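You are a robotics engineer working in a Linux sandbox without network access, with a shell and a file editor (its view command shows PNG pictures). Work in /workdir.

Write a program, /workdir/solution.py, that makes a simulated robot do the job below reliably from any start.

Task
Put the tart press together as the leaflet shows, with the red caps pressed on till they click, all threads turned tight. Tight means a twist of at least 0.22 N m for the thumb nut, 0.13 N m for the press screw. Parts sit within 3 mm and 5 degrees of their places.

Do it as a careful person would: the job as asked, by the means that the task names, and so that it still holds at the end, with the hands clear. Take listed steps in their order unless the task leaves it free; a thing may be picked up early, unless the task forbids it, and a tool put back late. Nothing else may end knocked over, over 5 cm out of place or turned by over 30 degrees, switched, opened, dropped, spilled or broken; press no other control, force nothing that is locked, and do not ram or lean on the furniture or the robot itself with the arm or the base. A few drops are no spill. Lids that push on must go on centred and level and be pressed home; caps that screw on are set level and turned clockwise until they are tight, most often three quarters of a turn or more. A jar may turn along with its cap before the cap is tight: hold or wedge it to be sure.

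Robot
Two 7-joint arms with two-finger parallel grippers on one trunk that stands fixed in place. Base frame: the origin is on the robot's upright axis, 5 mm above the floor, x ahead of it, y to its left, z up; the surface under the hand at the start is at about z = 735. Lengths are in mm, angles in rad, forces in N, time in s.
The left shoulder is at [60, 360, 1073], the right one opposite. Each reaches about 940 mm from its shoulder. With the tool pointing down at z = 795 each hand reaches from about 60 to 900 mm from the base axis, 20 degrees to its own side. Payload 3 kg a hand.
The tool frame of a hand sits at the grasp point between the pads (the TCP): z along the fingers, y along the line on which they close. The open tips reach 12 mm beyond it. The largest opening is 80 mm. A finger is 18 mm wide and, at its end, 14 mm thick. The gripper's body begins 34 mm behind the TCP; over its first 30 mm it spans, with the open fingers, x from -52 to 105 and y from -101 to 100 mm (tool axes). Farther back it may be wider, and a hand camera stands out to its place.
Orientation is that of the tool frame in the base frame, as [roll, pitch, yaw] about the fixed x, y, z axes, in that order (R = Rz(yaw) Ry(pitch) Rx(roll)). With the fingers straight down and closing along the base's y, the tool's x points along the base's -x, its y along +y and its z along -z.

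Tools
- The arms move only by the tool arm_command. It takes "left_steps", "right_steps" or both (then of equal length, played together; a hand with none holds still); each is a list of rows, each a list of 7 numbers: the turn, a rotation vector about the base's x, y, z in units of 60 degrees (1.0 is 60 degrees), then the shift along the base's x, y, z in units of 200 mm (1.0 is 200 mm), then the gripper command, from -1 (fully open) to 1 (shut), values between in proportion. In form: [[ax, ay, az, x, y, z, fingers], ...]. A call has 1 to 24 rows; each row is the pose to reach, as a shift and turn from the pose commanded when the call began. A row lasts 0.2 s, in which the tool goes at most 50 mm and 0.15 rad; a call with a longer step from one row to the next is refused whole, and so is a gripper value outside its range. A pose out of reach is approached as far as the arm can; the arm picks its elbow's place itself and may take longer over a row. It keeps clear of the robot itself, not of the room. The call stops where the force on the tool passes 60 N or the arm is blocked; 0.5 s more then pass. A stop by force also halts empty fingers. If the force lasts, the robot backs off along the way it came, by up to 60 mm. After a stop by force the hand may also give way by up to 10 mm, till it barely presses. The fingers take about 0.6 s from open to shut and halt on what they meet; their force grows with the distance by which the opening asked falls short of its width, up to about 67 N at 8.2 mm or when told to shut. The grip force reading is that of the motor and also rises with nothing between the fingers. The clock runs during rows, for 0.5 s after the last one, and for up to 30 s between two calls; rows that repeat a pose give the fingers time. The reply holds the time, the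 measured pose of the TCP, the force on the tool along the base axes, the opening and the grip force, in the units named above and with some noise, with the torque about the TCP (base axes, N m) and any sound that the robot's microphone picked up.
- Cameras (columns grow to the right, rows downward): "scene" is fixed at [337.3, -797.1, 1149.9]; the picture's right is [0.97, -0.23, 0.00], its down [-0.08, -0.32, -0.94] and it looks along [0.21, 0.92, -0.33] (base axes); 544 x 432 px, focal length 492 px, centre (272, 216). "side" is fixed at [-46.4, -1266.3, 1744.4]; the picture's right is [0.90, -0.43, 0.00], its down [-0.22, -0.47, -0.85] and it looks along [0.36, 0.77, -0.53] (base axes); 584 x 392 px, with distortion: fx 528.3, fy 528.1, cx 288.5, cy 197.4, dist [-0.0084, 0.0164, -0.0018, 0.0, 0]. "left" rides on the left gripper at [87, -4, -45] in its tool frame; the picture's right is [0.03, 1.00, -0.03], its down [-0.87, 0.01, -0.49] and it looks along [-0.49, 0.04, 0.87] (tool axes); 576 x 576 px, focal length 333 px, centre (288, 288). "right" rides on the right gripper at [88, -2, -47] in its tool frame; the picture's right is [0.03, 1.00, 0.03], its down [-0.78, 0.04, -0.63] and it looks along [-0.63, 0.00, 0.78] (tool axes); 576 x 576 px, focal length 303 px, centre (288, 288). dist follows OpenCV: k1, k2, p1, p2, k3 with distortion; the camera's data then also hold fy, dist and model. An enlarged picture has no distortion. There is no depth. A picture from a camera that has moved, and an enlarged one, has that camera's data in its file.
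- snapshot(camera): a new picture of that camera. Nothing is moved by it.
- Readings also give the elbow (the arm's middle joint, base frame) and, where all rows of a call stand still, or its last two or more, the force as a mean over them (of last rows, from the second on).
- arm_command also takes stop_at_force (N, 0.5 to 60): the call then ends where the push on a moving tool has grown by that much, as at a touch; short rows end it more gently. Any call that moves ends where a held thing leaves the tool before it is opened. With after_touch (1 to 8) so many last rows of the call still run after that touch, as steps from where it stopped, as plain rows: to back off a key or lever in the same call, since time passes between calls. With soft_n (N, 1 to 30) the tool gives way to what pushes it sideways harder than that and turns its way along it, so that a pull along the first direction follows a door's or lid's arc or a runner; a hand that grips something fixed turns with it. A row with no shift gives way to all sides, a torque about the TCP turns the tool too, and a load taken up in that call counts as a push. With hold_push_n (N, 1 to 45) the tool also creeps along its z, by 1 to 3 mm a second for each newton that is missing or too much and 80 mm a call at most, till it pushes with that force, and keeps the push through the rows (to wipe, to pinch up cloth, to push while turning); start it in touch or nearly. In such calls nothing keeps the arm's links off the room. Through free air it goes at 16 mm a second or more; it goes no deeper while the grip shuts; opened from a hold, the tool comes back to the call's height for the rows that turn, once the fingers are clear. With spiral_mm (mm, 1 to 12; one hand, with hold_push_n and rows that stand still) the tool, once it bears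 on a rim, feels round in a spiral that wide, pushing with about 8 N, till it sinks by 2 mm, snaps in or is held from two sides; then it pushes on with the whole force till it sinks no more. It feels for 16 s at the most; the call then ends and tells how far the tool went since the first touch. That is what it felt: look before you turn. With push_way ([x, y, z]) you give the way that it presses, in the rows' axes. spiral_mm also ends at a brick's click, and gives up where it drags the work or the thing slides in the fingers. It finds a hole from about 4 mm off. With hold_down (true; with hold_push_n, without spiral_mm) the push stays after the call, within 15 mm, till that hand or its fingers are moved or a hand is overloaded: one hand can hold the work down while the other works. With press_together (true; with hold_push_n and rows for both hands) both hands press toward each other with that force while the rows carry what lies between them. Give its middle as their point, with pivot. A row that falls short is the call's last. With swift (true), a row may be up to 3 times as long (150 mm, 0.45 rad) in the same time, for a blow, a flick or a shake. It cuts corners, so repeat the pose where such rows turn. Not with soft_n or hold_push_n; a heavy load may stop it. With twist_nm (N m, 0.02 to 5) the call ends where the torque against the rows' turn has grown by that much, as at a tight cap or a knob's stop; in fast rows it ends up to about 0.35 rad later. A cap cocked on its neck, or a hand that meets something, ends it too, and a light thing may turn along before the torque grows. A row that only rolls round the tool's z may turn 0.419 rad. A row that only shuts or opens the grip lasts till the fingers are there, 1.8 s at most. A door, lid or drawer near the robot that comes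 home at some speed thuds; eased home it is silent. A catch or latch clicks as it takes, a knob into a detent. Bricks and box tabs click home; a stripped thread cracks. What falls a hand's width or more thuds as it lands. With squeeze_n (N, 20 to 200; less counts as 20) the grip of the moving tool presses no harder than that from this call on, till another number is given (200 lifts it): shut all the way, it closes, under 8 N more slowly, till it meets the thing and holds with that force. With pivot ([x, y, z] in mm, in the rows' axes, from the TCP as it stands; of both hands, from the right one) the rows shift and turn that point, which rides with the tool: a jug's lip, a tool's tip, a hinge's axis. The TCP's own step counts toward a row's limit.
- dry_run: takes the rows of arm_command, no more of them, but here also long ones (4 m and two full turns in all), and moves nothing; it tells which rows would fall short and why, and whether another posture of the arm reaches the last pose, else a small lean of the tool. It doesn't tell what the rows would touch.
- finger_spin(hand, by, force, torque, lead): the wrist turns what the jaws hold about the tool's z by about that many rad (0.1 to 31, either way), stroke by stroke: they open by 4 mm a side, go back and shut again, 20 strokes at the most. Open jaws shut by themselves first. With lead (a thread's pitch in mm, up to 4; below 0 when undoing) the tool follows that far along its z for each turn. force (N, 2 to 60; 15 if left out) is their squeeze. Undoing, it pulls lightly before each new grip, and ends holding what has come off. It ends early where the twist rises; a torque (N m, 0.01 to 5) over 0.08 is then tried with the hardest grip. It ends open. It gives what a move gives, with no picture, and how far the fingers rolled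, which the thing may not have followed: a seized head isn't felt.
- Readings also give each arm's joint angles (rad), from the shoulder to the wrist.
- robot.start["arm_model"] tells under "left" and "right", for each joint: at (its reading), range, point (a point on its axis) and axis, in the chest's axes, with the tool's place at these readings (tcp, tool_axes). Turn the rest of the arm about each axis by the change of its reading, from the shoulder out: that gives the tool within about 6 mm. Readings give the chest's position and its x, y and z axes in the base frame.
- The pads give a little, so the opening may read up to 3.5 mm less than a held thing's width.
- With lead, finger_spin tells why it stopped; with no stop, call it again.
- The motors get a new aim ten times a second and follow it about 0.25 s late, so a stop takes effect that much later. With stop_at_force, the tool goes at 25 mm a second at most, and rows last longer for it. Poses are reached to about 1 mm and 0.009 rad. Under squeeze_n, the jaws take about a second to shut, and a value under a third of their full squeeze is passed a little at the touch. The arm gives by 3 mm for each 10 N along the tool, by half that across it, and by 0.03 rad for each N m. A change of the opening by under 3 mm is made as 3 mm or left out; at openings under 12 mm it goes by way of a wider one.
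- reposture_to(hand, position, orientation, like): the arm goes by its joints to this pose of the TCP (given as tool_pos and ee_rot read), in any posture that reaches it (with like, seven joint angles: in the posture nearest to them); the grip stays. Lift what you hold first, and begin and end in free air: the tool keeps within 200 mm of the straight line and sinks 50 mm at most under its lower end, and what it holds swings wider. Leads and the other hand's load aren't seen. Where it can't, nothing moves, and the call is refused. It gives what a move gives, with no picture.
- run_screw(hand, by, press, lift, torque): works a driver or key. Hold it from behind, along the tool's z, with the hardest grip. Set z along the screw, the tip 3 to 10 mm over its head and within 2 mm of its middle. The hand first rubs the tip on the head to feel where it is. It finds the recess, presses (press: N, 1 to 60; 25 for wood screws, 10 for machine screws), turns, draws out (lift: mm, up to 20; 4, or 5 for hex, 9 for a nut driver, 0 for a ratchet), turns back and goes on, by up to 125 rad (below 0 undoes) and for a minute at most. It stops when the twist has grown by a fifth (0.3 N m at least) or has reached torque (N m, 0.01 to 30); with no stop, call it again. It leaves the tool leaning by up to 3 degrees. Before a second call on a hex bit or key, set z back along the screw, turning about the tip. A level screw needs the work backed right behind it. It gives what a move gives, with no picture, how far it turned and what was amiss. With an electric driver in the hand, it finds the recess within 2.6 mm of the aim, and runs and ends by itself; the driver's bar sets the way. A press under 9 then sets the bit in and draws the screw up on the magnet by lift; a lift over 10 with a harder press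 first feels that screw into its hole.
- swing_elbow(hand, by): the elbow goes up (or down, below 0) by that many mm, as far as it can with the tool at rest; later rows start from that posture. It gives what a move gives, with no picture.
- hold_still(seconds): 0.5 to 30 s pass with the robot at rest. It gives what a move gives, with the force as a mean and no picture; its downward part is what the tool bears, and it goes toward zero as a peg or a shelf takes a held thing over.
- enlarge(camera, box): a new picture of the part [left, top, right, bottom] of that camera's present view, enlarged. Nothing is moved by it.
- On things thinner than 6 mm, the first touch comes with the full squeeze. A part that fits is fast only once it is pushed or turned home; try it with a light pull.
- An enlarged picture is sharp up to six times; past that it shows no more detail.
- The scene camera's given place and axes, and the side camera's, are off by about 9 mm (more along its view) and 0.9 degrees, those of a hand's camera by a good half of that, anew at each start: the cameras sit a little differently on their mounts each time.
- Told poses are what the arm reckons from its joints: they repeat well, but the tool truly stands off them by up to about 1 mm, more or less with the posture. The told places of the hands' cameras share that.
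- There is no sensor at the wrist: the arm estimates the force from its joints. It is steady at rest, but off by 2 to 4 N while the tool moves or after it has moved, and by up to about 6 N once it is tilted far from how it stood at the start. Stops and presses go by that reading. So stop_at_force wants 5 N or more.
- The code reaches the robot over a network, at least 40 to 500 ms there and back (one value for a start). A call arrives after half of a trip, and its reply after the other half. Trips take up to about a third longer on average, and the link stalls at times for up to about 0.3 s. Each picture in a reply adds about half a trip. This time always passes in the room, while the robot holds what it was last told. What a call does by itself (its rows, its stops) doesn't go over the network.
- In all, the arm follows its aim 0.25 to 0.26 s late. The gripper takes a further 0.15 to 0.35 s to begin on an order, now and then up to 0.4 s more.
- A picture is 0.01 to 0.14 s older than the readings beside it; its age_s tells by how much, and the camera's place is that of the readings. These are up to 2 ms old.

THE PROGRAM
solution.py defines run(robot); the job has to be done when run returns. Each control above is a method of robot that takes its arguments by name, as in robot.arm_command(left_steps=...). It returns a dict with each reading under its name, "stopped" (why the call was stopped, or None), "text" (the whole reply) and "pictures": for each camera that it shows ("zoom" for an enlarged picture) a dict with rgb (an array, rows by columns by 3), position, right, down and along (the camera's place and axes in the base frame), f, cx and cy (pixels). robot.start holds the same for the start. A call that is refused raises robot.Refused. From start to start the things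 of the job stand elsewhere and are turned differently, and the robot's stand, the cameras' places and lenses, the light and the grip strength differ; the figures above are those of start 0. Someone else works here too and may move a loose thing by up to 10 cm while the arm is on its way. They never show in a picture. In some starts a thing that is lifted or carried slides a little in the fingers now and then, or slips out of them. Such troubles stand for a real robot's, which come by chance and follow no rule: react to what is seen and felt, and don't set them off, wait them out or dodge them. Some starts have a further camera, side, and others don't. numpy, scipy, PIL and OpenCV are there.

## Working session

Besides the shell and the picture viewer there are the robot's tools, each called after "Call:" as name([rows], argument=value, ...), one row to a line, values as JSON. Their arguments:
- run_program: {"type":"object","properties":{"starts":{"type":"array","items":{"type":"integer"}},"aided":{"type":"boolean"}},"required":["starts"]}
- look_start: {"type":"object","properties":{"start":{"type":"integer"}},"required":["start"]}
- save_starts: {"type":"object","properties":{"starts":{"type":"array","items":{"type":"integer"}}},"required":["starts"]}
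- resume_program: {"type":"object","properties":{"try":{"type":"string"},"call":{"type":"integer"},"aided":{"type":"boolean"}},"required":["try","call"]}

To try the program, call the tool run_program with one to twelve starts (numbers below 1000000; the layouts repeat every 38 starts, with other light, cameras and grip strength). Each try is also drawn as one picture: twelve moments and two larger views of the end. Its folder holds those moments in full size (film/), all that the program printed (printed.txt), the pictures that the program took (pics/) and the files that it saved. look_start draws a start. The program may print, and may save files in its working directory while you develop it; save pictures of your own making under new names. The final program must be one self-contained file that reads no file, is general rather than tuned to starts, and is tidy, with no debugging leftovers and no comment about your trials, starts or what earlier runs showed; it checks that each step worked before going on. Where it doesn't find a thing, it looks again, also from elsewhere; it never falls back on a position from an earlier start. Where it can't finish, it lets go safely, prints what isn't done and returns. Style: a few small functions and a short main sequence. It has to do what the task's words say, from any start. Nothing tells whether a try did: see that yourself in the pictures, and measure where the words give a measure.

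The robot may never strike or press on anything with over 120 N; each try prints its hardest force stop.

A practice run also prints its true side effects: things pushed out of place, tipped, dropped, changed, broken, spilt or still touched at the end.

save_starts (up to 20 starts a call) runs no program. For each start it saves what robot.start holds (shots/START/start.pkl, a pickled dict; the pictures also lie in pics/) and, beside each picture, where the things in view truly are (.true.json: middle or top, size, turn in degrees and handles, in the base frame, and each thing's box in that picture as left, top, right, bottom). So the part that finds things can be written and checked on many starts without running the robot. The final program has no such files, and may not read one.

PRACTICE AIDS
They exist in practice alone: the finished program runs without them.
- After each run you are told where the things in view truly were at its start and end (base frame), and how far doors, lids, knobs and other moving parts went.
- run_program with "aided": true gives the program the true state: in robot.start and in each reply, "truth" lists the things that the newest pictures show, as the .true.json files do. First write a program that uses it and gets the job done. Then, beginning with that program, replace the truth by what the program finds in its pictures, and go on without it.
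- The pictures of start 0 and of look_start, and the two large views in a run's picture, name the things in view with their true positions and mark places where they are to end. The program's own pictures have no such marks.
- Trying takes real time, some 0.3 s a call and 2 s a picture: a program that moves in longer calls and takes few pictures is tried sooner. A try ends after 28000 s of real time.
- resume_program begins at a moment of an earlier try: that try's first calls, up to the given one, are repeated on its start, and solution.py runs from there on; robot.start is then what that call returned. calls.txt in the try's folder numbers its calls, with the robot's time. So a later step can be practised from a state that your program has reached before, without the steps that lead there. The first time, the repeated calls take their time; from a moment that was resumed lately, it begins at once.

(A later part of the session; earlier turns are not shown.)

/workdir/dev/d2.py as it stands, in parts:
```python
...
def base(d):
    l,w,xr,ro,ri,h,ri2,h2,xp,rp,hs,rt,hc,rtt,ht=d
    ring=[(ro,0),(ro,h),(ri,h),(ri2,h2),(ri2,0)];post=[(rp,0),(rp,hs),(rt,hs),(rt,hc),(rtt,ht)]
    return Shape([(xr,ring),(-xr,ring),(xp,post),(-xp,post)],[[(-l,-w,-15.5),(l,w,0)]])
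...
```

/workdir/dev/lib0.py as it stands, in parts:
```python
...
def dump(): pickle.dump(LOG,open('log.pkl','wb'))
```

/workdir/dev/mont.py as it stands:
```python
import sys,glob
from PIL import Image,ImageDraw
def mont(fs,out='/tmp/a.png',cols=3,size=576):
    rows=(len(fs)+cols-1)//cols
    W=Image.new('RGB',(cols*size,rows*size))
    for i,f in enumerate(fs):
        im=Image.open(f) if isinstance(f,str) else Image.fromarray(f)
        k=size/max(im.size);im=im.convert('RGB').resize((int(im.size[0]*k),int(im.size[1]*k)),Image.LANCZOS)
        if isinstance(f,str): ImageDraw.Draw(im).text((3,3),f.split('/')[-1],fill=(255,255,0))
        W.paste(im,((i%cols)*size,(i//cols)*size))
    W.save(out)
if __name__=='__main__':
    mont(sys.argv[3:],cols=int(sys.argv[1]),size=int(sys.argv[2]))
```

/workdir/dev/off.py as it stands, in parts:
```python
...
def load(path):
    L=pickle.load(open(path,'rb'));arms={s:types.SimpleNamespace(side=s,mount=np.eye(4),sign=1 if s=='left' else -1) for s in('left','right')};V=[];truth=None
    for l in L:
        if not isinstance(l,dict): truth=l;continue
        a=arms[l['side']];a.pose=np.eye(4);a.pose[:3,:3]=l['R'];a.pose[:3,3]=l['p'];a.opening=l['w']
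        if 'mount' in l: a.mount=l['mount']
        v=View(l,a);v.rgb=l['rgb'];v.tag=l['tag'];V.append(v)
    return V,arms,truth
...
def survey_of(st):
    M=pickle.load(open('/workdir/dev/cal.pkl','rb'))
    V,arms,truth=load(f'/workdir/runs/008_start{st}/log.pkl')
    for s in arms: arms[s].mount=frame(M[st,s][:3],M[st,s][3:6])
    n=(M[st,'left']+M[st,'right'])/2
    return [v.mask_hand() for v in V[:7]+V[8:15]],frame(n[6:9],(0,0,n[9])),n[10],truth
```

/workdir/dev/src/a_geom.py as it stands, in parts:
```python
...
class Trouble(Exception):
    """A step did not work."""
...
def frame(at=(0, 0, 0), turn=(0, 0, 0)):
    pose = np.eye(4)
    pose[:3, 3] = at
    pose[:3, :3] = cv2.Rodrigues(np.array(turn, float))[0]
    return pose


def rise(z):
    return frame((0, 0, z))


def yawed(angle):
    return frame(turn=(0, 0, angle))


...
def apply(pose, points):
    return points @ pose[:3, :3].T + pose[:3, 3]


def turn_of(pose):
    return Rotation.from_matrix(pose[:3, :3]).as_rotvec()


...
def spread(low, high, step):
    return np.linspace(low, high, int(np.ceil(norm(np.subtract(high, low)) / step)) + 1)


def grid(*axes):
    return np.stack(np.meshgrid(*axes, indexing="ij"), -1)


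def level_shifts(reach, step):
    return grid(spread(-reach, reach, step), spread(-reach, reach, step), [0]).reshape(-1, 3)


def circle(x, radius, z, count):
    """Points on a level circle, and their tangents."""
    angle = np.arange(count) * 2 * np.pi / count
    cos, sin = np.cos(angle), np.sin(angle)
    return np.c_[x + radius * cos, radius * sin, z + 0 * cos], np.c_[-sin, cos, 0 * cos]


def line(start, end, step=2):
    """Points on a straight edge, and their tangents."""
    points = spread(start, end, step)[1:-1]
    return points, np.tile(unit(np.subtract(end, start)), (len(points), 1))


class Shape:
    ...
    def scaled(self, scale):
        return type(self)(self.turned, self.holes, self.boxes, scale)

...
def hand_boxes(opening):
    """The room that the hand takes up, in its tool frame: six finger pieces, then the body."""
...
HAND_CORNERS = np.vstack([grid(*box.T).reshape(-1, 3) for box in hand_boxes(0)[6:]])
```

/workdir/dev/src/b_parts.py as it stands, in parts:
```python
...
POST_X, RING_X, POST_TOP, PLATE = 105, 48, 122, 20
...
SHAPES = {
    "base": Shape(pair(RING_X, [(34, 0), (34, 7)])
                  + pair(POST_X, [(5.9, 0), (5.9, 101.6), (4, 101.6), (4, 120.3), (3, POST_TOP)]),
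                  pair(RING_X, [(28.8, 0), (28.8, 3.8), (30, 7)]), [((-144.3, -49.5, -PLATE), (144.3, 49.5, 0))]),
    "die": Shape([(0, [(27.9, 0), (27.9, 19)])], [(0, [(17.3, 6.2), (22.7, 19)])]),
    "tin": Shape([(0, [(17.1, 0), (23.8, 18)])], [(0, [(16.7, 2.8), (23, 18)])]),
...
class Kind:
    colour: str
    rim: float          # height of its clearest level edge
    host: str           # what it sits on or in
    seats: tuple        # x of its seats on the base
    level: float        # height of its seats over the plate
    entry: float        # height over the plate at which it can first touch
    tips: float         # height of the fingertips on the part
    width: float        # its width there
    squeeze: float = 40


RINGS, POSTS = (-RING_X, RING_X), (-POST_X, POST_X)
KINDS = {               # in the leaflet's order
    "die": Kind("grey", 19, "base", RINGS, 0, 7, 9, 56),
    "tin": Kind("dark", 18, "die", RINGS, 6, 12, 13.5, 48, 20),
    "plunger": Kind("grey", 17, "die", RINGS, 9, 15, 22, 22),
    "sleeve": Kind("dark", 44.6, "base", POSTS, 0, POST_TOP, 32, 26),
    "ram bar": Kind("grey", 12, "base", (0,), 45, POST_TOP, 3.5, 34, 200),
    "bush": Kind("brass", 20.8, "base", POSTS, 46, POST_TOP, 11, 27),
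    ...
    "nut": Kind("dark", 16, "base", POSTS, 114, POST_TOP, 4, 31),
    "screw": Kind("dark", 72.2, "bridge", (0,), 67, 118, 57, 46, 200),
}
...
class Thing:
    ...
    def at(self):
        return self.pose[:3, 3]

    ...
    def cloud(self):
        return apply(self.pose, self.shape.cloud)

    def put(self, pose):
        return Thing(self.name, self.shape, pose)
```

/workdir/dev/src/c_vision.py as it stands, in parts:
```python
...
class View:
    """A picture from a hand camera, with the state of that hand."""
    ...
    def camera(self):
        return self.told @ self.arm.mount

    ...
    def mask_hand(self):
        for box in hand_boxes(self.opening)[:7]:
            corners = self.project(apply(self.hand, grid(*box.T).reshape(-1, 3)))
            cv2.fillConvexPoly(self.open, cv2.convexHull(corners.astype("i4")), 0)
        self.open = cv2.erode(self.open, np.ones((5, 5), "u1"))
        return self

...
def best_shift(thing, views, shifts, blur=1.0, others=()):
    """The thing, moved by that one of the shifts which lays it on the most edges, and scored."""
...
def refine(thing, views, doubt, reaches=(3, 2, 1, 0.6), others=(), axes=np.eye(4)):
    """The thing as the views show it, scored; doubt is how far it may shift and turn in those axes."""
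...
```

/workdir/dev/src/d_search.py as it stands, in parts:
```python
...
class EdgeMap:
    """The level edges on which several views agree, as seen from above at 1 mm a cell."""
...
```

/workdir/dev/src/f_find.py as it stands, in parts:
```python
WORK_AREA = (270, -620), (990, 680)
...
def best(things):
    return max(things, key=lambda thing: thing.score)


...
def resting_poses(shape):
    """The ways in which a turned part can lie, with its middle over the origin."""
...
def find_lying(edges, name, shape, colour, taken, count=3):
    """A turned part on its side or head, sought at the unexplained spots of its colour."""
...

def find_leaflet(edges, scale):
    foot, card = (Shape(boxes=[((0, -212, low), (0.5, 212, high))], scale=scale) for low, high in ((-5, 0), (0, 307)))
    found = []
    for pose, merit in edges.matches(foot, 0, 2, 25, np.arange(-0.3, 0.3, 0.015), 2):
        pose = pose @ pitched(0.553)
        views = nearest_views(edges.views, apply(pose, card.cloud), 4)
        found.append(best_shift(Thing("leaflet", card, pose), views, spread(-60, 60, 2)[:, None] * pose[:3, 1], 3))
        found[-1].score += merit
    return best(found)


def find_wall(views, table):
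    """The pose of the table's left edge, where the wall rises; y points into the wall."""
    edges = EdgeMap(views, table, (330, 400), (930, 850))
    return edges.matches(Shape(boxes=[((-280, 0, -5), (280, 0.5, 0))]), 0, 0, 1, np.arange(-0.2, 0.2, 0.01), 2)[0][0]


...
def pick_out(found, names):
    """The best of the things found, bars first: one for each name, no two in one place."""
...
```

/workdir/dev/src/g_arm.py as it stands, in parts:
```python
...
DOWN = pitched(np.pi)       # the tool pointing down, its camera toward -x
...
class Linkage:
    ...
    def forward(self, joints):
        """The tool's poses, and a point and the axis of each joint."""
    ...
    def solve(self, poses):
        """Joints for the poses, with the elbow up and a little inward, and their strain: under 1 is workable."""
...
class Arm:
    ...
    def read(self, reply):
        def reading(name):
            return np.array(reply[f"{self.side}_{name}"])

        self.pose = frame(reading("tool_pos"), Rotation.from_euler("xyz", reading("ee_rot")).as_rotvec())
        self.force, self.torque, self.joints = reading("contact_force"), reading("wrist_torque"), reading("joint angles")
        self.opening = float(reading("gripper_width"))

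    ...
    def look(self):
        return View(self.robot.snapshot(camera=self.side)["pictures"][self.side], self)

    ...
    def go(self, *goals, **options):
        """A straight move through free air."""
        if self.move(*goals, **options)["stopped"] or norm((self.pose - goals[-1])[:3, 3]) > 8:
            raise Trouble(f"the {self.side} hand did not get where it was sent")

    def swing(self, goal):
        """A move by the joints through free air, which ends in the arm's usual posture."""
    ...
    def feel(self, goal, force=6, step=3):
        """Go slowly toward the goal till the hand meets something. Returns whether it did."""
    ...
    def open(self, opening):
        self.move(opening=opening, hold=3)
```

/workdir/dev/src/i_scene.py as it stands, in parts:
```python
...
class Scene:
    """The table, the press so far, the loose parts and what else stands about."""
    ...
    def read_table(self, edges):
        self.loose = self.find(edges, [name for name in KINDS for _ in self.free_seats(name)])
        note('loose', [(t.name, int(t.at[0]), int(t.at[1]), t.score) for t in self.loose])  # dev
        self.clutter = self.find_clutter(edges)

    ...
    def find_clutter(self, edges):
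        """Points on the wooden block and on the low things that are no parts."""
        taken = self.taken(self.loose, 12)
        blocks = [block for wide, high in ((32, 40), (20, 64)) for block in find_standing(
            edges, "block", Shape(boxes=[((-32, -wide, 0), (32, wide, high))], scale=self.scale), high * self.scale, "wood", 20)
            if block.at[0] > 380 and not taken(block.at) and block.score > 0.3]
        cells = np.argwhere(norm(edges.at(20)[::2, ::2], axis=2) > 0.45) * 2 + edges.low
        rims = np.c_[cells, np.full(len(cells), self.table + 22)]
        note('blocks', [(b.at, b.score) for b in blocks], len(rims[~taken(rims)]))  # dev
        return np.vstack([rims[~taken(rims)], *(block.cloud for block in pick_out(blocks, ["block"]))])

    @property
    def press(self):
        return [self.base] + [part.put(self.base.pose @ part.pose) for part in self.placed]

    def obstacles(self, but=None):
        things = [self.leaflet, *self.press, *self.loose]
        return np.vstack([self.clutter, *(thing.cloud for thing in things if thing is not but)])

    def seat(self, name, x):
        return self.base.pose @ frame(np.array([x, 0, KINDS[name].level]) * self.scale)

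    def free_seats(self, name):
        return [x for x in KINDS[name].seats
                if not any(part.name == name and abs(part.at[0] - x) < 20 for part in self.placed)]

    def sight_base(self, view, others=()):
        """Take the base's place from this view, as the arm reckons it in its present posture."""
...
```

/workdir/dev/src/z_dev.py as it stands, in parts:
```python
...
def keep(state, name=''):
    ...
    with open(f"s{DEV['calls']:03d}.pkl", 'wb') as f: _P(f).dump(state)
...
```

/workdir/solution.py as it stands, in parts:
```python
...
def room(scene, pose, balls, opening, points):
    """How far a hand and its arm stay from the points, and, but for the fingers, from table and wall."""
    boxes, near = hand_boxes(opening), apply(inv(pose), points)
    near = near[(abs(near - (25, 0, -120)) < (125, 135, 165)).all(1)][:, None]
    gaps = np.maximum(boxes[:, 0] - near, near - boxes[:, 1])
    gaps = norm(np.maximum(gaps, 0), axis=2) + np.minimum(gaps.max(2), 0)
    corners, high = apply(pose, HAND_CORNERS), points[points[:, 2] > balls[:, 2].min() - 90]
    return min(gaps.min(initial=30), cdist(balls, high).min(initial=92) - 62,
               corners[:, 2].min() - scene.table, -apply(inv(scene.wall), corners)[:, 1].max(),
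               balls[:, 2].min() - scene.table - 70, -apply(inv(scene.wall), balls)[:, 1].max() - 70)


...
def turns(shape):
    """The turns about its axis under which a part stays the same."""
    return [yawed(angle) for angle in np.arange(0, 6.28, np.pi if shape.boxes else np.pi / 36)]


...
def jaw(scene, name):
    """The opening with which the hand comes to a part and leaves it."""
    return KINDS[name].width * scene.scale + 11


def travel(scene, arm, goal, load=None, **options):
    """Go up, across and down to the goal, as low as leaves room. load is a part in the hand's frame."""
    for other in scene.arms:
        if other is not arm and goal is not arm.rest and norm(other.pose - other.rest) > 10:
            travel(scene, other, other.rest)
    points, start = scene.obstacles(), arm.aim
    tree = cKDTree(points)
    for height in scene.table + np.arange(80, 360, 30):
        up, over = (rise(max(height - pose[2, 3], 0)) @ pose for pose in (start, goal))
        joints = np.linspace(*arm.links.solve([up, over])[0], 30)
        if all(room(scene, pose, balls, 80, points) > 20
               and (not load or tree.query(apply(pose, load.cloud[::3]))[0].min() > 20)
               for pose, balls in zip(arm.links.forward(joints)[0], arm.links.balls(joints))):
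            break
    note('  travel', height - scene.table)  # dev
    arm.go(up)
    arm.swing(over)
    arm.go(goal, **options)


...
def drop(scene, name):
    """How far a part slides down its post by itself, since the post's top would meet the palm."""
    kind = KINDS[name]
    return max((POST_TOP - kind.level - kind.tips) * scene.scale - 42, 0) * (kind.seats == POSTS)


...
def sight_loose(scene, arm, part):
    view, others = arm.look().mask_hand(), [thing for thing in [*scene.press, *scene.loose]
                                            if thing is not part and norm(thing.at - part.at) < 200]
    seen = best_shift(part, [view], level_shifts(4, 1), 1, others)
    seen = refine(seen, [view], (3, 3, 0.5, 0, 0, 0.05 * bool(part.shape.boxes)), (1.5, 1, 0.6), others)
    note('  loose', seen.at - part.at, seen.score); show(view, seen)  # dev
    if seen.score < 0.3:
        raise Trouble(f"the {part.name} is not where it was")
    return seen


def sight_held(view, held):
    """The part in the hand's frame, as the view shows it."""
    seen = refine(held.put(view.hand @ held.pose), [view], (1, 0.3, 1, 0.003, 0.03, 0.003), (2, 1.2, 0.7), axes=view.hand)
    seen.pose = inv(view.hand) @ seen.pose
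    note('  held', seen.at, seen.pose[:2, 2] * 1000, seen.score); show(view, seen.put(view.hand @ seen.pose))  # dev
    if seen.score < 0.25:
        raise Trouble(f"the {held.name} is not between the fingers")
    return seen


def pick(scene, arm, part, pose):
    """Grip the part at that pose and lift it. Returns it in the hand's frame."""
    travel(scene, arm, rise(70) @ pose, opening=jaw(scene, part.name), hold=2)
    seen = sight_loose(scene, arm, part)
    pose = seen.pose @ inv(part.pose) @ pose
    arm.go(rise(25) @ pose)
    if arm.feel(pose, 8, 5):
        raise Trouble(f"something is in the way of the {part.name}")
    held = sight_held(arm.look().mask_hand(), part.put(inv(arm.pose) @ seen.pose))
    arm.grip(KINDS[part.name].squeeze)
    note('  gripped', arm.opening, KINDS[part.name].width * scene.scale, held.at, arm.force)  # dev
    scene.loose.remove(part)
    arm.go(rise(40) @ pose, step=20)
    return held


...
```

```bash
cd /workdir/dev; cat > src/j_plan.py <<'EOF'
# ---------------------------------------------------------------- planning

LEANS = (0, 0.35, -0.35, 0.6, -0.6, 0.8, -0.8, 1.05, -1.05, -1.3, -1.6, -1.9)


@dataclass
class Job:
    """An arm takes a part with its hand at one pose, and lets go with it at another."""
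    cost: float
    arm: Arm
    part: Thing
    take: np.ndarray
    leave: np.ndarray


def room(scene, pose, balls, opening, points):
    """How far a hand and its arm stay from the points, and, but for the fingers, from table and wall."""
    boxes, near = hand_boxes(opening), apply(inv(pose), points)
    near = near[(abs(near - (25, 0, -120)) < (125, 135, 165)).all(1)][:, None]
    gaps = np.maximum(boxes[:, 0] - near, near - boxes[:, 1])
    gaps = norm(np.maximum(gaps, 0), axis=2) + np.minimum(gaps.max(2), 0)
    corners, high = apply(pose, HAND_CORNERS), points[points[:, 2] > balls[:, 2].min() - 90]
    return min(gaps.min(initial=30), cdist(balls, high).min(initial=92) - 62,
               corners[:, 2].min() - scene.table, -apply(inv(scene.wall), corners)[:, 1].max(),
               balls[:, 2].min() - scene.table - 70, -apply(inv(scene.wall), balls)[:, 1].max() - 70)


def ranked(scene, arm, poses, opening, points):
    """Those of the hand poses that can be reached from above, as (cost, pose), cheapest first."""
    poses = [pose for pose in poses if pose[2, 2] < -0.45]
    if not poses:
        return []
    points = points[cKDTree(np.array(poses)[:, :2, 3]).query(points[:, :2])[0] < 400]
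    joints, strains = arm.links.solve(poses)
    strains = np.maximum(strains, arm.links.solve(rise(120) @ poses)[1])
    found = []
    for pose, balls, strain in zip(poses, arm.links.balls(joints), strains):
        strain = max(strain, *((400 - norm((pose - other.rest)[:2, 3])) / 150 for other in scene.arms if other is not arm))
        if strain < 1 and (gap := room(scene, pose, balls, opening, points)) > 1:
            found.append((strain ** 2 + 12 / min(gap, 15) + 0.05 * pose[0, 0] + 3 * pose[2, 2], pose))
    return sorted(found, key=lambda option: option[0])


def jaw(scene, name):
    """The opening with which the hand comes to a part and leaves it."""
    return KINDS[name].width * scene.scale + 9


def turns(shape, count=72):
    """The turns about its axis under which a part stays the same."""
    return [yawed(angle) for angle in np.arange(0, 6.28, np.pi if shape.boxes else 2 * np.pi / count)]


def grip_on(scene, name, lean, offset=0):
    """The hand's pose in the frame of a part that it grips; a lean above zero raises the camera."""
    height = max(KINDS[name].tips * scene.scale + 5, 5 * np.cos(lean) + 9 * abs(np.sin(lean)) + 1)
    return frame((offset, 0, height), (0, lean, 0)) @ rise(7) @ DOWN


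def takes(scene, arm, part, leans, offsets=(0,)):
    """The ways to grip a loose part with the fingers closing on a level line, as (cost, pose)."""
    up = part.pose[2, :3]
    ways = turns(part.shape, 72 if len(leans) == 1 else 24)
    if abs(up[2]) < 0.97 and not part.shape.boxes:
        ways = [yawed(np.arctan2(up[1], up[0]) + half) for half in (0, np.pi)]
    poses = [part.pose @ way @ grip_on(scene, part.name, *how) for way in ways for how in product(leans, offsets)]
    return ranked(scene, arm, poses, jaw(scene, part.name), scene.obstacles(part))


def drop(scene, name):
    """How far a part slides down its post by itself, since the post's top would meet the palm."""
    kind = KINDS[name]
    return max((POST_TOP - kind.level - kind.tips) * scene.scale - 42, 0) * (kind.seats == POSTS)


def mounting_jobs(scene, part):
    """The ways to bring the part straight to a free seat."""
    name, kind, points = part.name, KINDS[part.name], scene.obstacles(part)
    for arm in scene.arms:
        for cost, take in takes(scene, arm, part, [kind.lean])[:1]:
            seats = [rise(drop(scene, name)) @ scene.seat(name, x) for x in scene.free_seats(name)]
            poses = [seat @ turn @ grip_on(scene, name, kind.lean) for seat in seats for turn in turns(part.shape)]
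            high = points[points[:, 2] > seats[0][2, 3] + kind.tips * scene.scale + 1]
            for more, leave in ranked(scene, arm, poses, jaw(scene, name), high)[:1]:
                yield Job(cost + more + norm(arm.pose - take) / 1000, arm, part, take, leave)


def free_places(scene, part):
    """Poses for the part on the table, the roomiest first. All but the screw are to stand upright."""
    rest = next(resting_poses(part.shape)) if part.name == "screw" else np.eye(4)
    tree = cKDTree(scene.obstacles(part)[:, :2])
    poses = [frame((x, y, scene.table), (0, 0, turn)) @ rest
             for x, y, turn in product(range(380, 741, 40), range(-400, 401, 40), np.arange(0, 6.28, np.pi / 4))]
    gaps = [tree.query(apply(pose, part.shape.cloud[::9])[:, :2])[0].min() for pose in poses]
    merits = [min(gap, 70) - norm(pose[:2, 3] - (520, 0)) / 8 for pose, gap in zip(poses, gaps)]
    return [poses[n] for n in np.argsort(merits)[::-1] if gaps[n] > 25]


def moving_job(scene, part):
    """A way to bring the part to a place from which it can be mounted, or None."""
    offsets = range(-75, 76, 15) if part.shape.boxes else (0,)
    ways = [(cost + norm(take[:2, 3] - part.at[:2]) / 30, arm, take)
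            for arm in scene.arms for cost, take in takes(scene, arm, part, LEANS, offsets)]
    places = free_places(scene, part)[:160]
    note('  ways', len(ways), len(places))  # dev
    for cost, arm, take in sorted(ways, key=lambda way: way[0])[:20]:
        grip = inv(part.pose) @ take
        for more, leave in ranked(scene, arm, [place @ grip for place in places], jaw(scene, part.name), scene.obstacles(part))[:10]:
            if any(mounting_jobs(scene, part.put(leave @ inv(grip)))):
                return Job(cost + more, arm, part, take, leave)


def travel(scene, arm, goal, load=None, **options):
    """Go up, across and down to the goal, as low as leaves room. load is a part in the hand's frame."""
    for other in scene.arms:
        if other is not arm and goal is not arm.rest and norm(other.pose - other.rest) > 10:
            travel(scene, other, other.rest)
    points, start = scene.obstacles(), arm.aim
    tree = cKDTree(points)
    for height in scene.table + np.arange(80, 360, 30):
        up, over = (rise(max(height - pose[2, 3], 0)) @ pose for pose in (start, goal))
        joints = np.linspace(*arm.links.solve([up, over])[0], 30)
        if all(room(scene, pose, balls, 80, points) > 20
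               and (not load or tree.query(apply(pose, load.cloud[::3]))[0].min() > 20)
               for pose, balls in zip(arm.links.forward(joints)[0], arm.links.balls(joints))):
            break
    note('  travel', height - scene.table)  # dev
    arm.go(up)
    arm.swing(over)
    arm.go(goal, **options)


EOF
python3 - <<'EOF'
import re
p='src/b_parts.py';s=open(p).read()
s=s.replace("    squeeze: float = 40\n","    squeeze: float = 40\n    lean: float = 0     # of the hand on it\n")
s=s.replace('POST_TOP, 3.5, 34, 200)','POST_TOP, 2, 34, 200, 0.35)')
s=s.replace('(0,), 67, 118, 57, 46, 200)','(0,), 67, 118, 61, 46, 200, -0.55)')
open(p,'w').write(s)
p='off.py';s=open(p).read()
s=s.replace("v=View(l,a);","\n        if l['rgb'].ndim<3: l['rgb']=cv2.imdecode(l['rgb'],1)\n        v=View(l,a);")
s+='''
def note(*a): print(*a)
def show(*a): pass
class _U(pickle.Unpickler):
    def persistent_load(self, n): return None if n == 'robot' else globals()[n]
def restore(path): return _U(open(path, 'rb')).load()
class _P(pickle.Pickler):
    def persistent_id(self, o):
        if isinstance(o, type) and globals().get(o.__name__) is o and o.__module__ == Arm.__module__: return o.__name__
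def scene_of(st):
    import os
    path=f'/workdir/dev/scene{st}.pkl'
    if os.path.exists(path): return restore(path)
    views,pose,scale,truth=survey_of(st)
    robot=types.SimpleNamespace(start=pickle.load(open(f'/workdir/shots/{st}/start.pkl','rb')))
    self=Scene.__new__(Scene); self.arms=[Arm(robot,s) for s in('left','right')]
    for a in self.arms: a.robot=None; a.pose=a.aim=a.rest
    self.loose,self.placed,self.scale=[],[],scale
    self.shapes = {name: shape.scaled(self.scale) for name, shape in SHAPES.items()}
    self.base = Thing("base", self.shapes["base"], pose); self.table = pose[2,3] - PLATE * self.scale
    edges = EdgeMap(views, self.table, *WORK_AREA)
    self.wall, self.leaflet = find_wall(views, self.table), find_leaflet(edges, self.scale)
    self.read_table(edges)
    _P(open(path,'wb')).dump(self)
    return self
'''
open(p,'w').write(s)
EOF
cat > tplan.py <<'EOF'
exec(open('/workdir/dev/off.py').read())
def note(*a): pass
for a in sys.argv[1:]:
    sc=scene_of(int(a)) if a.isdigit() else restore(a); t0=time.time()
    out=[f'{a} n={len(sc.loose)}']
    for name in KINDS:
        while sc.free_seats(name):
            parts=[p for p in sc.loose if p.name==name]
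            jobs=[j for p in parts for j in mounting_jobs(sc,p)]
            x=sc.free_seats(name)[0]
            if jobs:
                j=min(jobs,key=lambda j:j.cost); part=j.part
                x=min(sc.free_seats(name),key=lambda x:norm((sc.seat(name,x)-j.leave)[:2,3]))
                if j.cost>0: out.append(f'{name}:c{j.cost+6:.1f}')
            elif parts:
                part=parts[0]; j=moving_job(sc,part)
                if j:
                    g=inv(part.pose)@j.take
                    out.append(f'{name}:MOVE({part.at[0]:.0f},{part.at[1]:.0f} off{g[0,3]:.0f} lean{np.arctan2(g[2,0],-g[2,2]):.2f} c{j.cost+6:.1f})')
                else: out.append(f'{name}:NONE({part.at[0]:.0f},{part.at[1]:.0f})')
            else: part=None; out.append(name+':missing')
            if part: sc.loose.remove(part)
            sc.placed.append(Thing(name,sc.shapes[name],inv(sc.base.pose)@sc.seat(name,x)))
    print(' '.join(out),f'{time.time()-t0:.0f}s',flush=True)
EOF
export OMP_NUM_THREADS=1 OPENBLAS_NUM_THREADS=1; python3 tplan.py 0 1 3 5 > /tmp/a.txt 2>&1 & python3 tplan.py 6 8 10 11 > /tmp/b.txt 2>&1; wait; cat /tmp/a.txt /tmp/b.txt
```

```text
0 n=18 ram bar:NONE(669,79) bridge:MOVE(742,17 off-45 lean-0.00 c3.5) nut:MOVE(810,-46 off-2 lean0.35 c3.5) screw:MOVE(522,-258 off-7 lean-1.30 c3.5) 16s
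1 n=18 ram bar:c9.1 cap:MOVE(318,-294 off2 lean0.35 c2.0) bridge:MOVE(740,29 off60 lean-0.00 c6.3) screw:NONE(704,-398) 11s
3 n=17 ram bar:NONE(703,83) bridge:MOVE(775,141 off-62 lean0.35 c5.2) nut:MOVE(916,-284 off-3 lean0.60 c3.1) screw:missing 13s
5 n=18 sleeve:MOVE(890,373 off-2 lean-0.35 c2.1) ram bar:MOVE(796,154 off62 lean-0.35 c4.5) bridge:NONE(715,-4) screw:c7.1 14s
6 n=18 die:MOVE(632,-181 off0 lean-0.35 c2.0) ram bar:NONE(808,47) bush:c6.9 bridge:MOVE(452,-134 off-15 lean-0.00 c2.1) screw:MOVE(835,-433 off-7 lean-1.30 c3.7) 18s
8 n=18 ram bar:NONE(749,-84) bridge:NONE(681,-41) nut:MOVE(565,-231 off-2 lean-0.35 c2.0) screw:NONE(623,-150) 15s
10 n=17 ram bar:NONE(702,46) bush:MOVE(652,43 off4 lean0.60 c6.5) cap:MOVE(661,-63 off2 lean-0.35 c3.1) nut:MOVE(517,30 off-2 lean-0.35 c3.2) nut:MOVE(526,-47 off-2 lean-0.35 c3.2) screw:missing 33s
11 n=18 sleeve:MOVE(784,-118 off0 lean-0.00 c1.5) ram bar:NONE(742,280) bridge:MOVE(827,54 off-49 lean0.60 c6.0) screw:MOVE(819,-291 off-7 lean-1.60 c3.8) 13s
```

```bash
cd /workdir/dev; cat >> off.py <<'EOF'
def topview(sc,extra=(),k=0.5):
    im=np.full((int(800*k),int(1300*k),3),255,'u1')
    def px(p): return np.c_[(680-p[:,1])*k,(1050-p[:,0])*k].astype(int)
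    for u in px(sc.clutter): cv2.circle(im,tuple(u),1,(255,150,0),-1)
    for t,c in [(sc.leaflet,(200,200,200))]+[(t,(0,150,0)) for t in sc.press]+[(t,(0,0,255)) for t in sc.loose]+[(t,(255,0,0)) for t in extra]:
        for u in px(t.cloud): cv2.circle(im,tuple(u),1,c,-1)
    for t in sc.loose: cv2.putText(im,t.name[:3],tuple(px(t.at[None])[0]+(6,-6)),0,0.35,(0,0,0))
    cv2.line(im,*map(tuple,px(apply(sc.wall,np.array([[-400,0,0],[400,0,0.]])))),(0,0,0))
    return im
EOF
cat > t1.py <<'EOF'
exec(open('/workdir/dev/off.py').read())
ims=[]
for st in (0,1,3,5,6,8,10,11):
    sc=scene_of(st); im=topview(sc); cv2.putText(im,str(st),(5,20),0,.7,(0,0,0)); cv2.rectangle(im,(0,0),(649,399),(0,0,0)); ims.append(im)
cv2.imwrite('/tmp/a.png',np.vstack([np.hstack(ims[i:i+2]) for i in range(0,8,2)])[...,::-1])
EOF
python3 t1.py
```

```text
(no output)
```

View /tmp/a.png

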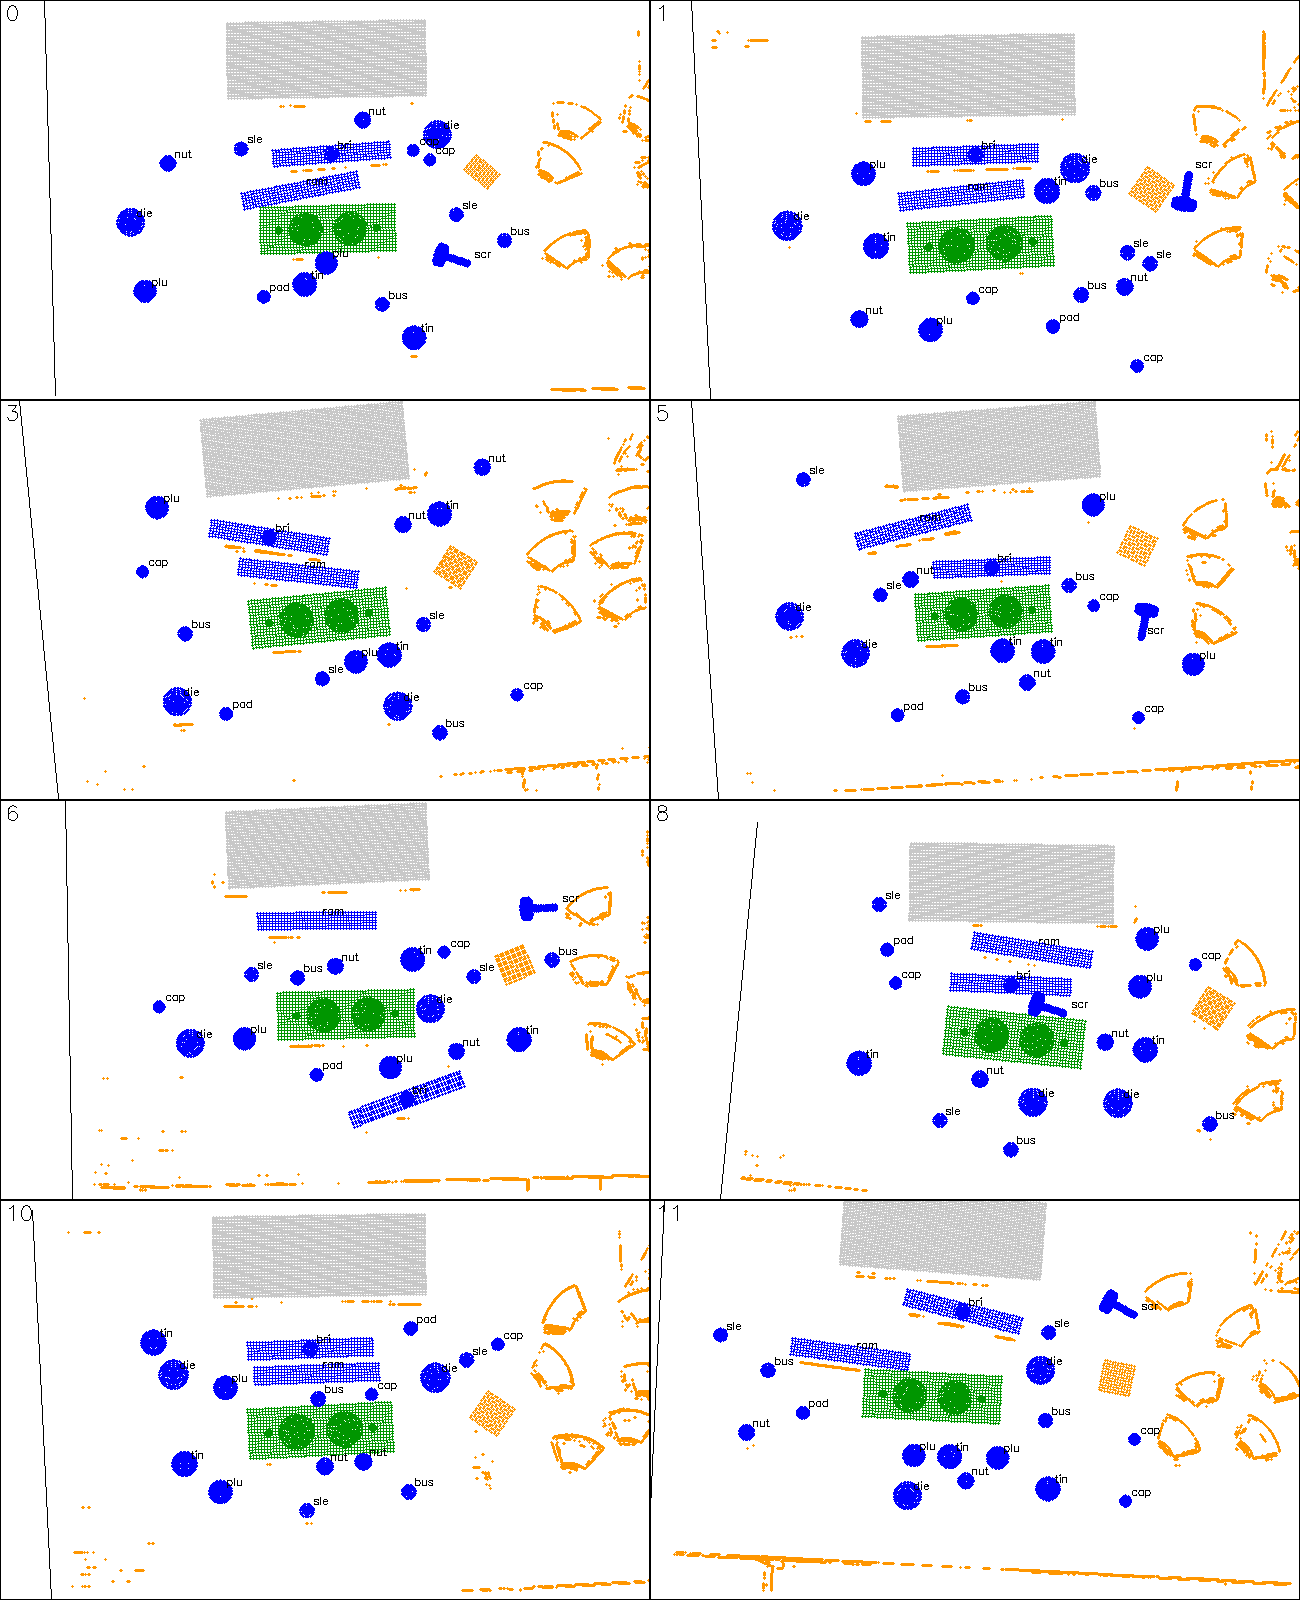

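```bash
cd /workdir/dev; python3 - <<'EOF'
p='src/i_scene.py';s=open(p).read()
a=s.index("        cells = np.argwhere(norm(edges.at(20)");b=s.index("    @property\n    def press")
s=s[:a]+'''        note('blocks', [(b.at, b.score) for b in blocks])  # dev
        return np.vstack([np.zeros((0, 3)), *find_dishes(edges, taken), *(block.cloud for block in pick_out(blocks, ["block"]))])

'''+s[b:]
open(p,'w').write(s)
p='src/f_find.py';s=open(p).read()
s=s.replace('''def find_leaflet(''','''def find_dishes(edges, taken, height=22):
    """Points that cover the dishes and other wide, low things."""
    cells = grid(*(np.arange(0, n) + a for a, n in zip(edges.low, edges.size)), [edges.level + height])[:, :, 0]
    rims = norm(edges.at(height - 2), axis=2) > 0.45
    rims[rims] = ~taken(cells[rims])
    labels, count = ndimage.label(ndimage.maximum_filter(rims, 9))
    for label in range(1, count + 1):
        rim = np.argwhere(rims & (labels == label))
        if len(rim) > 150 and np.linalg.eigvalsh(np.cov(rim.T))[0] > 120 and rim[:, 0].mean() > 100:
            cover = cv2.fillConvexPoly(np.zeros(rims.shape, "u1"), cv2.convexHull(rim[:, ::-1].astype("i4")), 1)
            yield np.vstack([cells[tuple(rim[::3].T)], cells[::8, ::8][cover[::8, ::8] > 0]])


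def find_leaflet(''')
open(p,'w').write(s)
EOF
cat > t2.py <<'EOF'
exec(open('/workdir/dev/off.py').read())
ims=[]
for st in map(int,sys.argv[1:]):
    sc=scene_of(st); views=survey_of(st)[0]; edges=EdgeMap(views,sc.table,*WORK_AREA)
    sc.clutter=sc.find_clutter(edges); _P(open(f'scene{st}.pkl','wb')).dump(sc)
    if st in(3,10):
        taken=sc.taken(sc.loose,5)
        for t in find_lying(edges,'screw',sc.shapes['screw'],'dark',taken,5): print(st,t.at,t.score,taken(t.cloud).mean())
        cv2.imwrite(f'/tmp/v{st}.png',np.hstack([views[k].rgb for k in (0,7,11)])[...,::-1])
EOF
export OMP_NUM_THREADS=1 OPENBLAS_NUM_THREADS=1; python3 t2.py 0 1 3 5 & python3 t2.py 6 8 10 11; wait; python3 -c "
import cv2,numpy as np
cv2.imwrite('/tmp/a.png',cv2.resize(np.vstack([cv2.imread('/tmp/v3.png'),cv2.imread('/tmp/v10.png')]),None,fx=.75,fy=.75,interpolation=cv2.INTER_AREA))"
```

```text
blocks [(array([ 720.58, -349.41,  740.76]), np.float64(0.5012446321822979))]
blocks [(array([ 633.54, -446.29,  738.28]), np.float64(0.5979285933093428)), (array([ 857.94, -260.82,  738.28]), np.float64(0.3380472355522775))]
blocks [(array([ 623.05, -304.74,  737.81]), np.float64(0.5137831311896099))]
10 [964.61 593.84 742.73] -0.0076073269087289785 0.12923462986198245
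10 [991.5  583.09 809.54] 0.11778789893128819 0.4479297365119197
10 [566.72  19.36 742.72] -0.05413706350248701 0.3199498117942284
10 [517.72  29.19 809.55] 0.16693835520765823 0.698870765370138
10 [470.01  53.82 742.74] 0.10348872532045221 0.37641154328732745
10 [518.14  30.37 809.55] 0.16538450330868004 0.7063989962358845
10 [ 470.64 -301.89  742.74] 0.24738209442007694 0.0
10 [ 528.9  -300.53  809.55] 0.15095949172973633 0.0
10 [673.97 328.07 742.73] 0.14615303269028668 0.48557089084065247
10 [748.34 377.02 809.54] 0.13628698187497906 0.7415307402760352
blocks [(array([ 693.66, -253.68,  746.43]), np.float64(0.4893806338242968))]
blocks [(array([ 706.2 , -283.5 ,  733.83]), np.float64(0.37789140682421407))]
blocks [(array([ 671.17, -323.36,  747.56]), np.float64(0.53471818673022))]
blocks [(array([ 715.74, -231.22,  744.25]), np.float64(0.5387100048581849))]
3 [965.58 617.1  748.95] 0.00455968941767565 0.12779973649538867
3 [998.33 587.02 812.82] 0.02776606858935117 0.05533596837944664
3 [ 645.97 -102.09  748.94] -0.15476467435793595 0.006587615283267457
3 [660.22 -79.8  812.82] 0.01739071049387464 0.8142292490118577
3 [499.07  19.53 748.95] 0.03260517415529082 0.22397891963109354
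3 [577.89  28.35 812.82] -0.12020962455096765 0.8774703557312253
3 [495.75  62.13 748.96] 0.0018066426768415245 0.21212121212121213
3 [581.3   30.9  812.82] -0.14229614939371232 0.9288537549407114
3 [734.46  37.98 748.96] -0.028637732879104955 0.5191040843214756
3 [686.09  54.65 812.82] -0.2801036766798405 0.7852437417654808
blocks [(array([ 758.35, -295.07,  732.41]), np.float64(0.6328000997972189)), (array([ 742.64, -288.39,  732.41]), np.float64(0.3705645640941036))]
```

View /tmp/a.png

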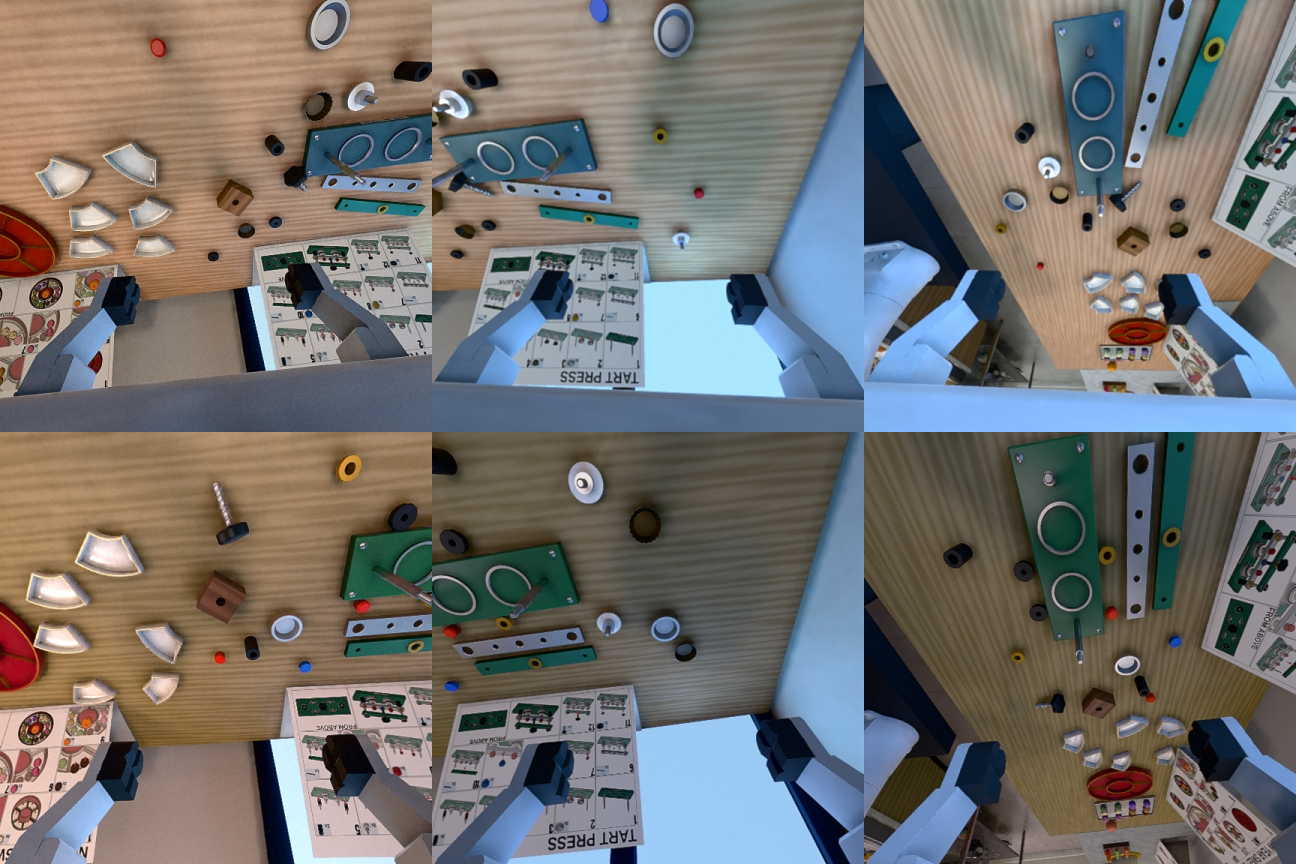

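```bash
cd /workdir/dev
cat > src/k_work.py <<'EOF'
# ---------------------------------------------------------------- handling the parts

def sight_loose(scene, arm, part):
    view, others = arm.look().mask_hand(), [thing for thing in [*scene.press, *scene.loose]
                                            if thing is not part and norm(thing.at - part.at) < 200]
    seen = best_shift(part, [view], level_shifts(4, 1), 1, others)
    spin = 0.05 * (bool(part.shape.boxes) or abs(part.pose[2, 2]) < 0.97)
    seen = best(refine(seen.put(seen.pose @ yawed(roll)), [view], (3, 3, 0.5, 0, 0, spin), (1.5, 1, 0.6), others)
                for roll in part.shape.rolls)
    note('  loose', seen.at - part.at, seen.score); show(view, seen)  # dev
    if seen.score < 0.3:
        raise Trouble(f"the {part.name} is not where it was")
    return seen


def sight_held(view, held):
    """The part in the hand's frame, as the view shows it."""
    seen = refine(held.put(view.hand @ held.pose), [view], (1, 0.3, 1, 0.003, 0.03, 0.003), (2, 1.2, 0.7), axes=view.hand)
    seen.pose = inv(view.hand) @ seen.pose
    note('  held', seen.at, seen.pose[:2, 2] * 1000, seen.score); show(view, seen.put(view.hand @ seen.pose))  # dev
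    if seen.score < 0.25:
        raise Trouble(f"the {held.name} is not between the fingers")
    return seen


def pick(scene, job):
    """Grip the part and lift it. Returns it in the hand's frame."""
    arm, part, kind = job.arm, job.part, KINDS[job.part.name]
    travel(scene, arm, rise(70) @ job.take, opening=jaw(scene, part.name), hold=2)
    seen = sight_loose(scene, arm, part)
    pose = frame(seen.at, (0, 0, turn_of(seen.pose @ inv(part.pose))[2])) @ frame(-part.at) @ job.take
    arm.go(rise(25) @ pose)
    if arm.feel(pose, 8, 5):
        raise Trouble(f"something is in the way of the {part.name}")
    held = sight_held(arm.look().mask_hand(), part.put(inv(arm.pose) @ seen.pose))
    arm.grip(kind.squeeze)
    note('  gripped', arm.opening, kind.width * scene.scale, held.at, arm.force)  # dev
    if abs(arm.opening + 1 - kind.width * scene.scale) > 4:
        raise Trouble(f"the fingers missed the {part.name}")
    scene.loose.remove(part)
    arm.go(rise(40) @ pose, step=20)
    return held


def relocate(scene, job):
    arm, held = job.arm, pick(scene, job)
    place = job.leave @ inv(job.take) @ job.part.pose
    travel(scene, arm, rise(50) @ job.leave, held, hold=2)
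    held = sight_held(arm.look().mask_hand(), held)
    arm.go(rise(12) @ place @ inv(held.pose))
    touched = arm.feel(rise(-4) @ place @ inv(held.pose))
    note('  set down', touched, (arm.pose @ held.pose - place)[:3, 3])  # dev
    arm.open(jaw(scene, held.name))
    arm.go(rise(70) @ arm.aim, step=20, hold=2)
    scene.loose.append(sight_loose(scene, arm, held.put(place)))


def place(scene, arm, held, x, pose):
    kind, name = KINDS[held.name], held.name
    turn = yawed(turn_of(inv(scene.seat(name, x)) @ pose @ held.pose)[2])
    if held.shape.boxes:
        turn = yawed(np.pi * (turn[0, 0] < 0))
    lead = (kind.entry - kind.level) * scene.scale
    travel(scene, arm, rise(lead + 25) @ scene.seat(name, x) @ turn @ inv(held.pose), held, hold=3)
    view = arm.look().mask_hand()
    held = sight_held(view, held)
    scene.sight_base(view, [held.put(view.hand @ held.pose)])
    home = scene.seat(name, x) @ turn @ inv(held.pose)
    arm.go(rise(lead + 3) @ home, step=15, hold=3)
    note('  over', (arm.pose - arm.aim)[:3, 3], turn_of(arm.pose @ inv(arm.aim)) * 1000, arm.force)  # dev
    touched = arm.feel(rise(drop(scene, name) or -4) @ home)
    note('  down', touched, (arm.pose - home)[:3, 3], drop(scene, name), arm.force)  # dev
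    return held, home


def let_go(scene, arm, held, x):
    pose = arm.pose @ held.pose
    arm.open(jaw(scene, held.name))
    arm.go(rise(60) @ arm.aim, step=20, hold=2)
    view = arm.look().mask_hand()
    pose[:3, 3] = scene.seat(held.name, x)[:3, 3]
    part = held.put(pose)
    scene.sight_base(view, [part])
    seen = best_shift(part, [view], spread(-3, 15, 1)[:, None] * (0, 0, 1), 1, scene.press)
    seen = refine(seen, [view], (0.5, 0.5, 3, 0.02, 0.02, 0.01), (2, 1.2, 0.7), scene.press)
    note('  seated', (inv(scene.seat(held.name, x)) @ seen.pose)[:3, 3], seen.pose[:2, 2] * 1000, seen.score); show(view, seen)  # dev
    scene.placed.append(seen.put(inv(scene.base.pose) @ seen.pose))


def mount(scene, name):
    parts = [part for part in scene.loose if part.name == name]
    jobs = [job for part in parts for job in mounting_jobs(scene, part)]
    if not jobs:
        job = moving_job(scene, parts[0])
        note('move', name, job.arm.side, job.part.at, (inv(job.part.pose) @ job.take)[:3, 3], job.take[:3, 0], job.leave[:3, 3])  # dev
        return relocate(scene, job)
    job = min(jobs, key=lambda job: job.cost)
    x = min(scene.free_seats(name), key=lambda x: norm((scene.seat(name, x) - job.leave)[:2, 3]))
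    note(name, job.arm.side, job.part.at, x, job.take[:3, 0], job.leave[:3, 0])  # dev
    held, home = place(scene, job.arm, pick(scene, job), x, job.leave)
    scene.hands = (job.arm, held, home, x); keep(scene, 'placed')  # dev
    let_go(scene, job.arm, held, x)


def run(robot):
    scene = Scene([Arm(robot, "left"), Arm(robot, "right")])
    for name in list(KINDS)[:7]:
        while scene.free_seats(name):
            keep(scene, name)  # dev
            mount(scene, name)


EOF
python3 - <<'EOF'
exec(open('/workdir/dev/off.py').read())
sc=restore('/workdir/runs/015_start0/s273.pkl'); sc.clutter=scene_of(0).clutter
class R: pass
for a in sc.arms: a.robot=R
class P(_P):
    def persistent_id(self,o): return 'robot' if o is R else super().persistent_id(o)
P(open('/workdir/runs/015_start0/s273.pkl','wb')).dump(sc)
part=[p for p in sc.loose if p.name=='ram bar'][0]
print(list(mounting_jobs(sc,part))); j=moving_job(sc,part); print(j and (j.cost,j.take,j.leave))
EOF
```

```text
[]
  ways 0 160
None
```

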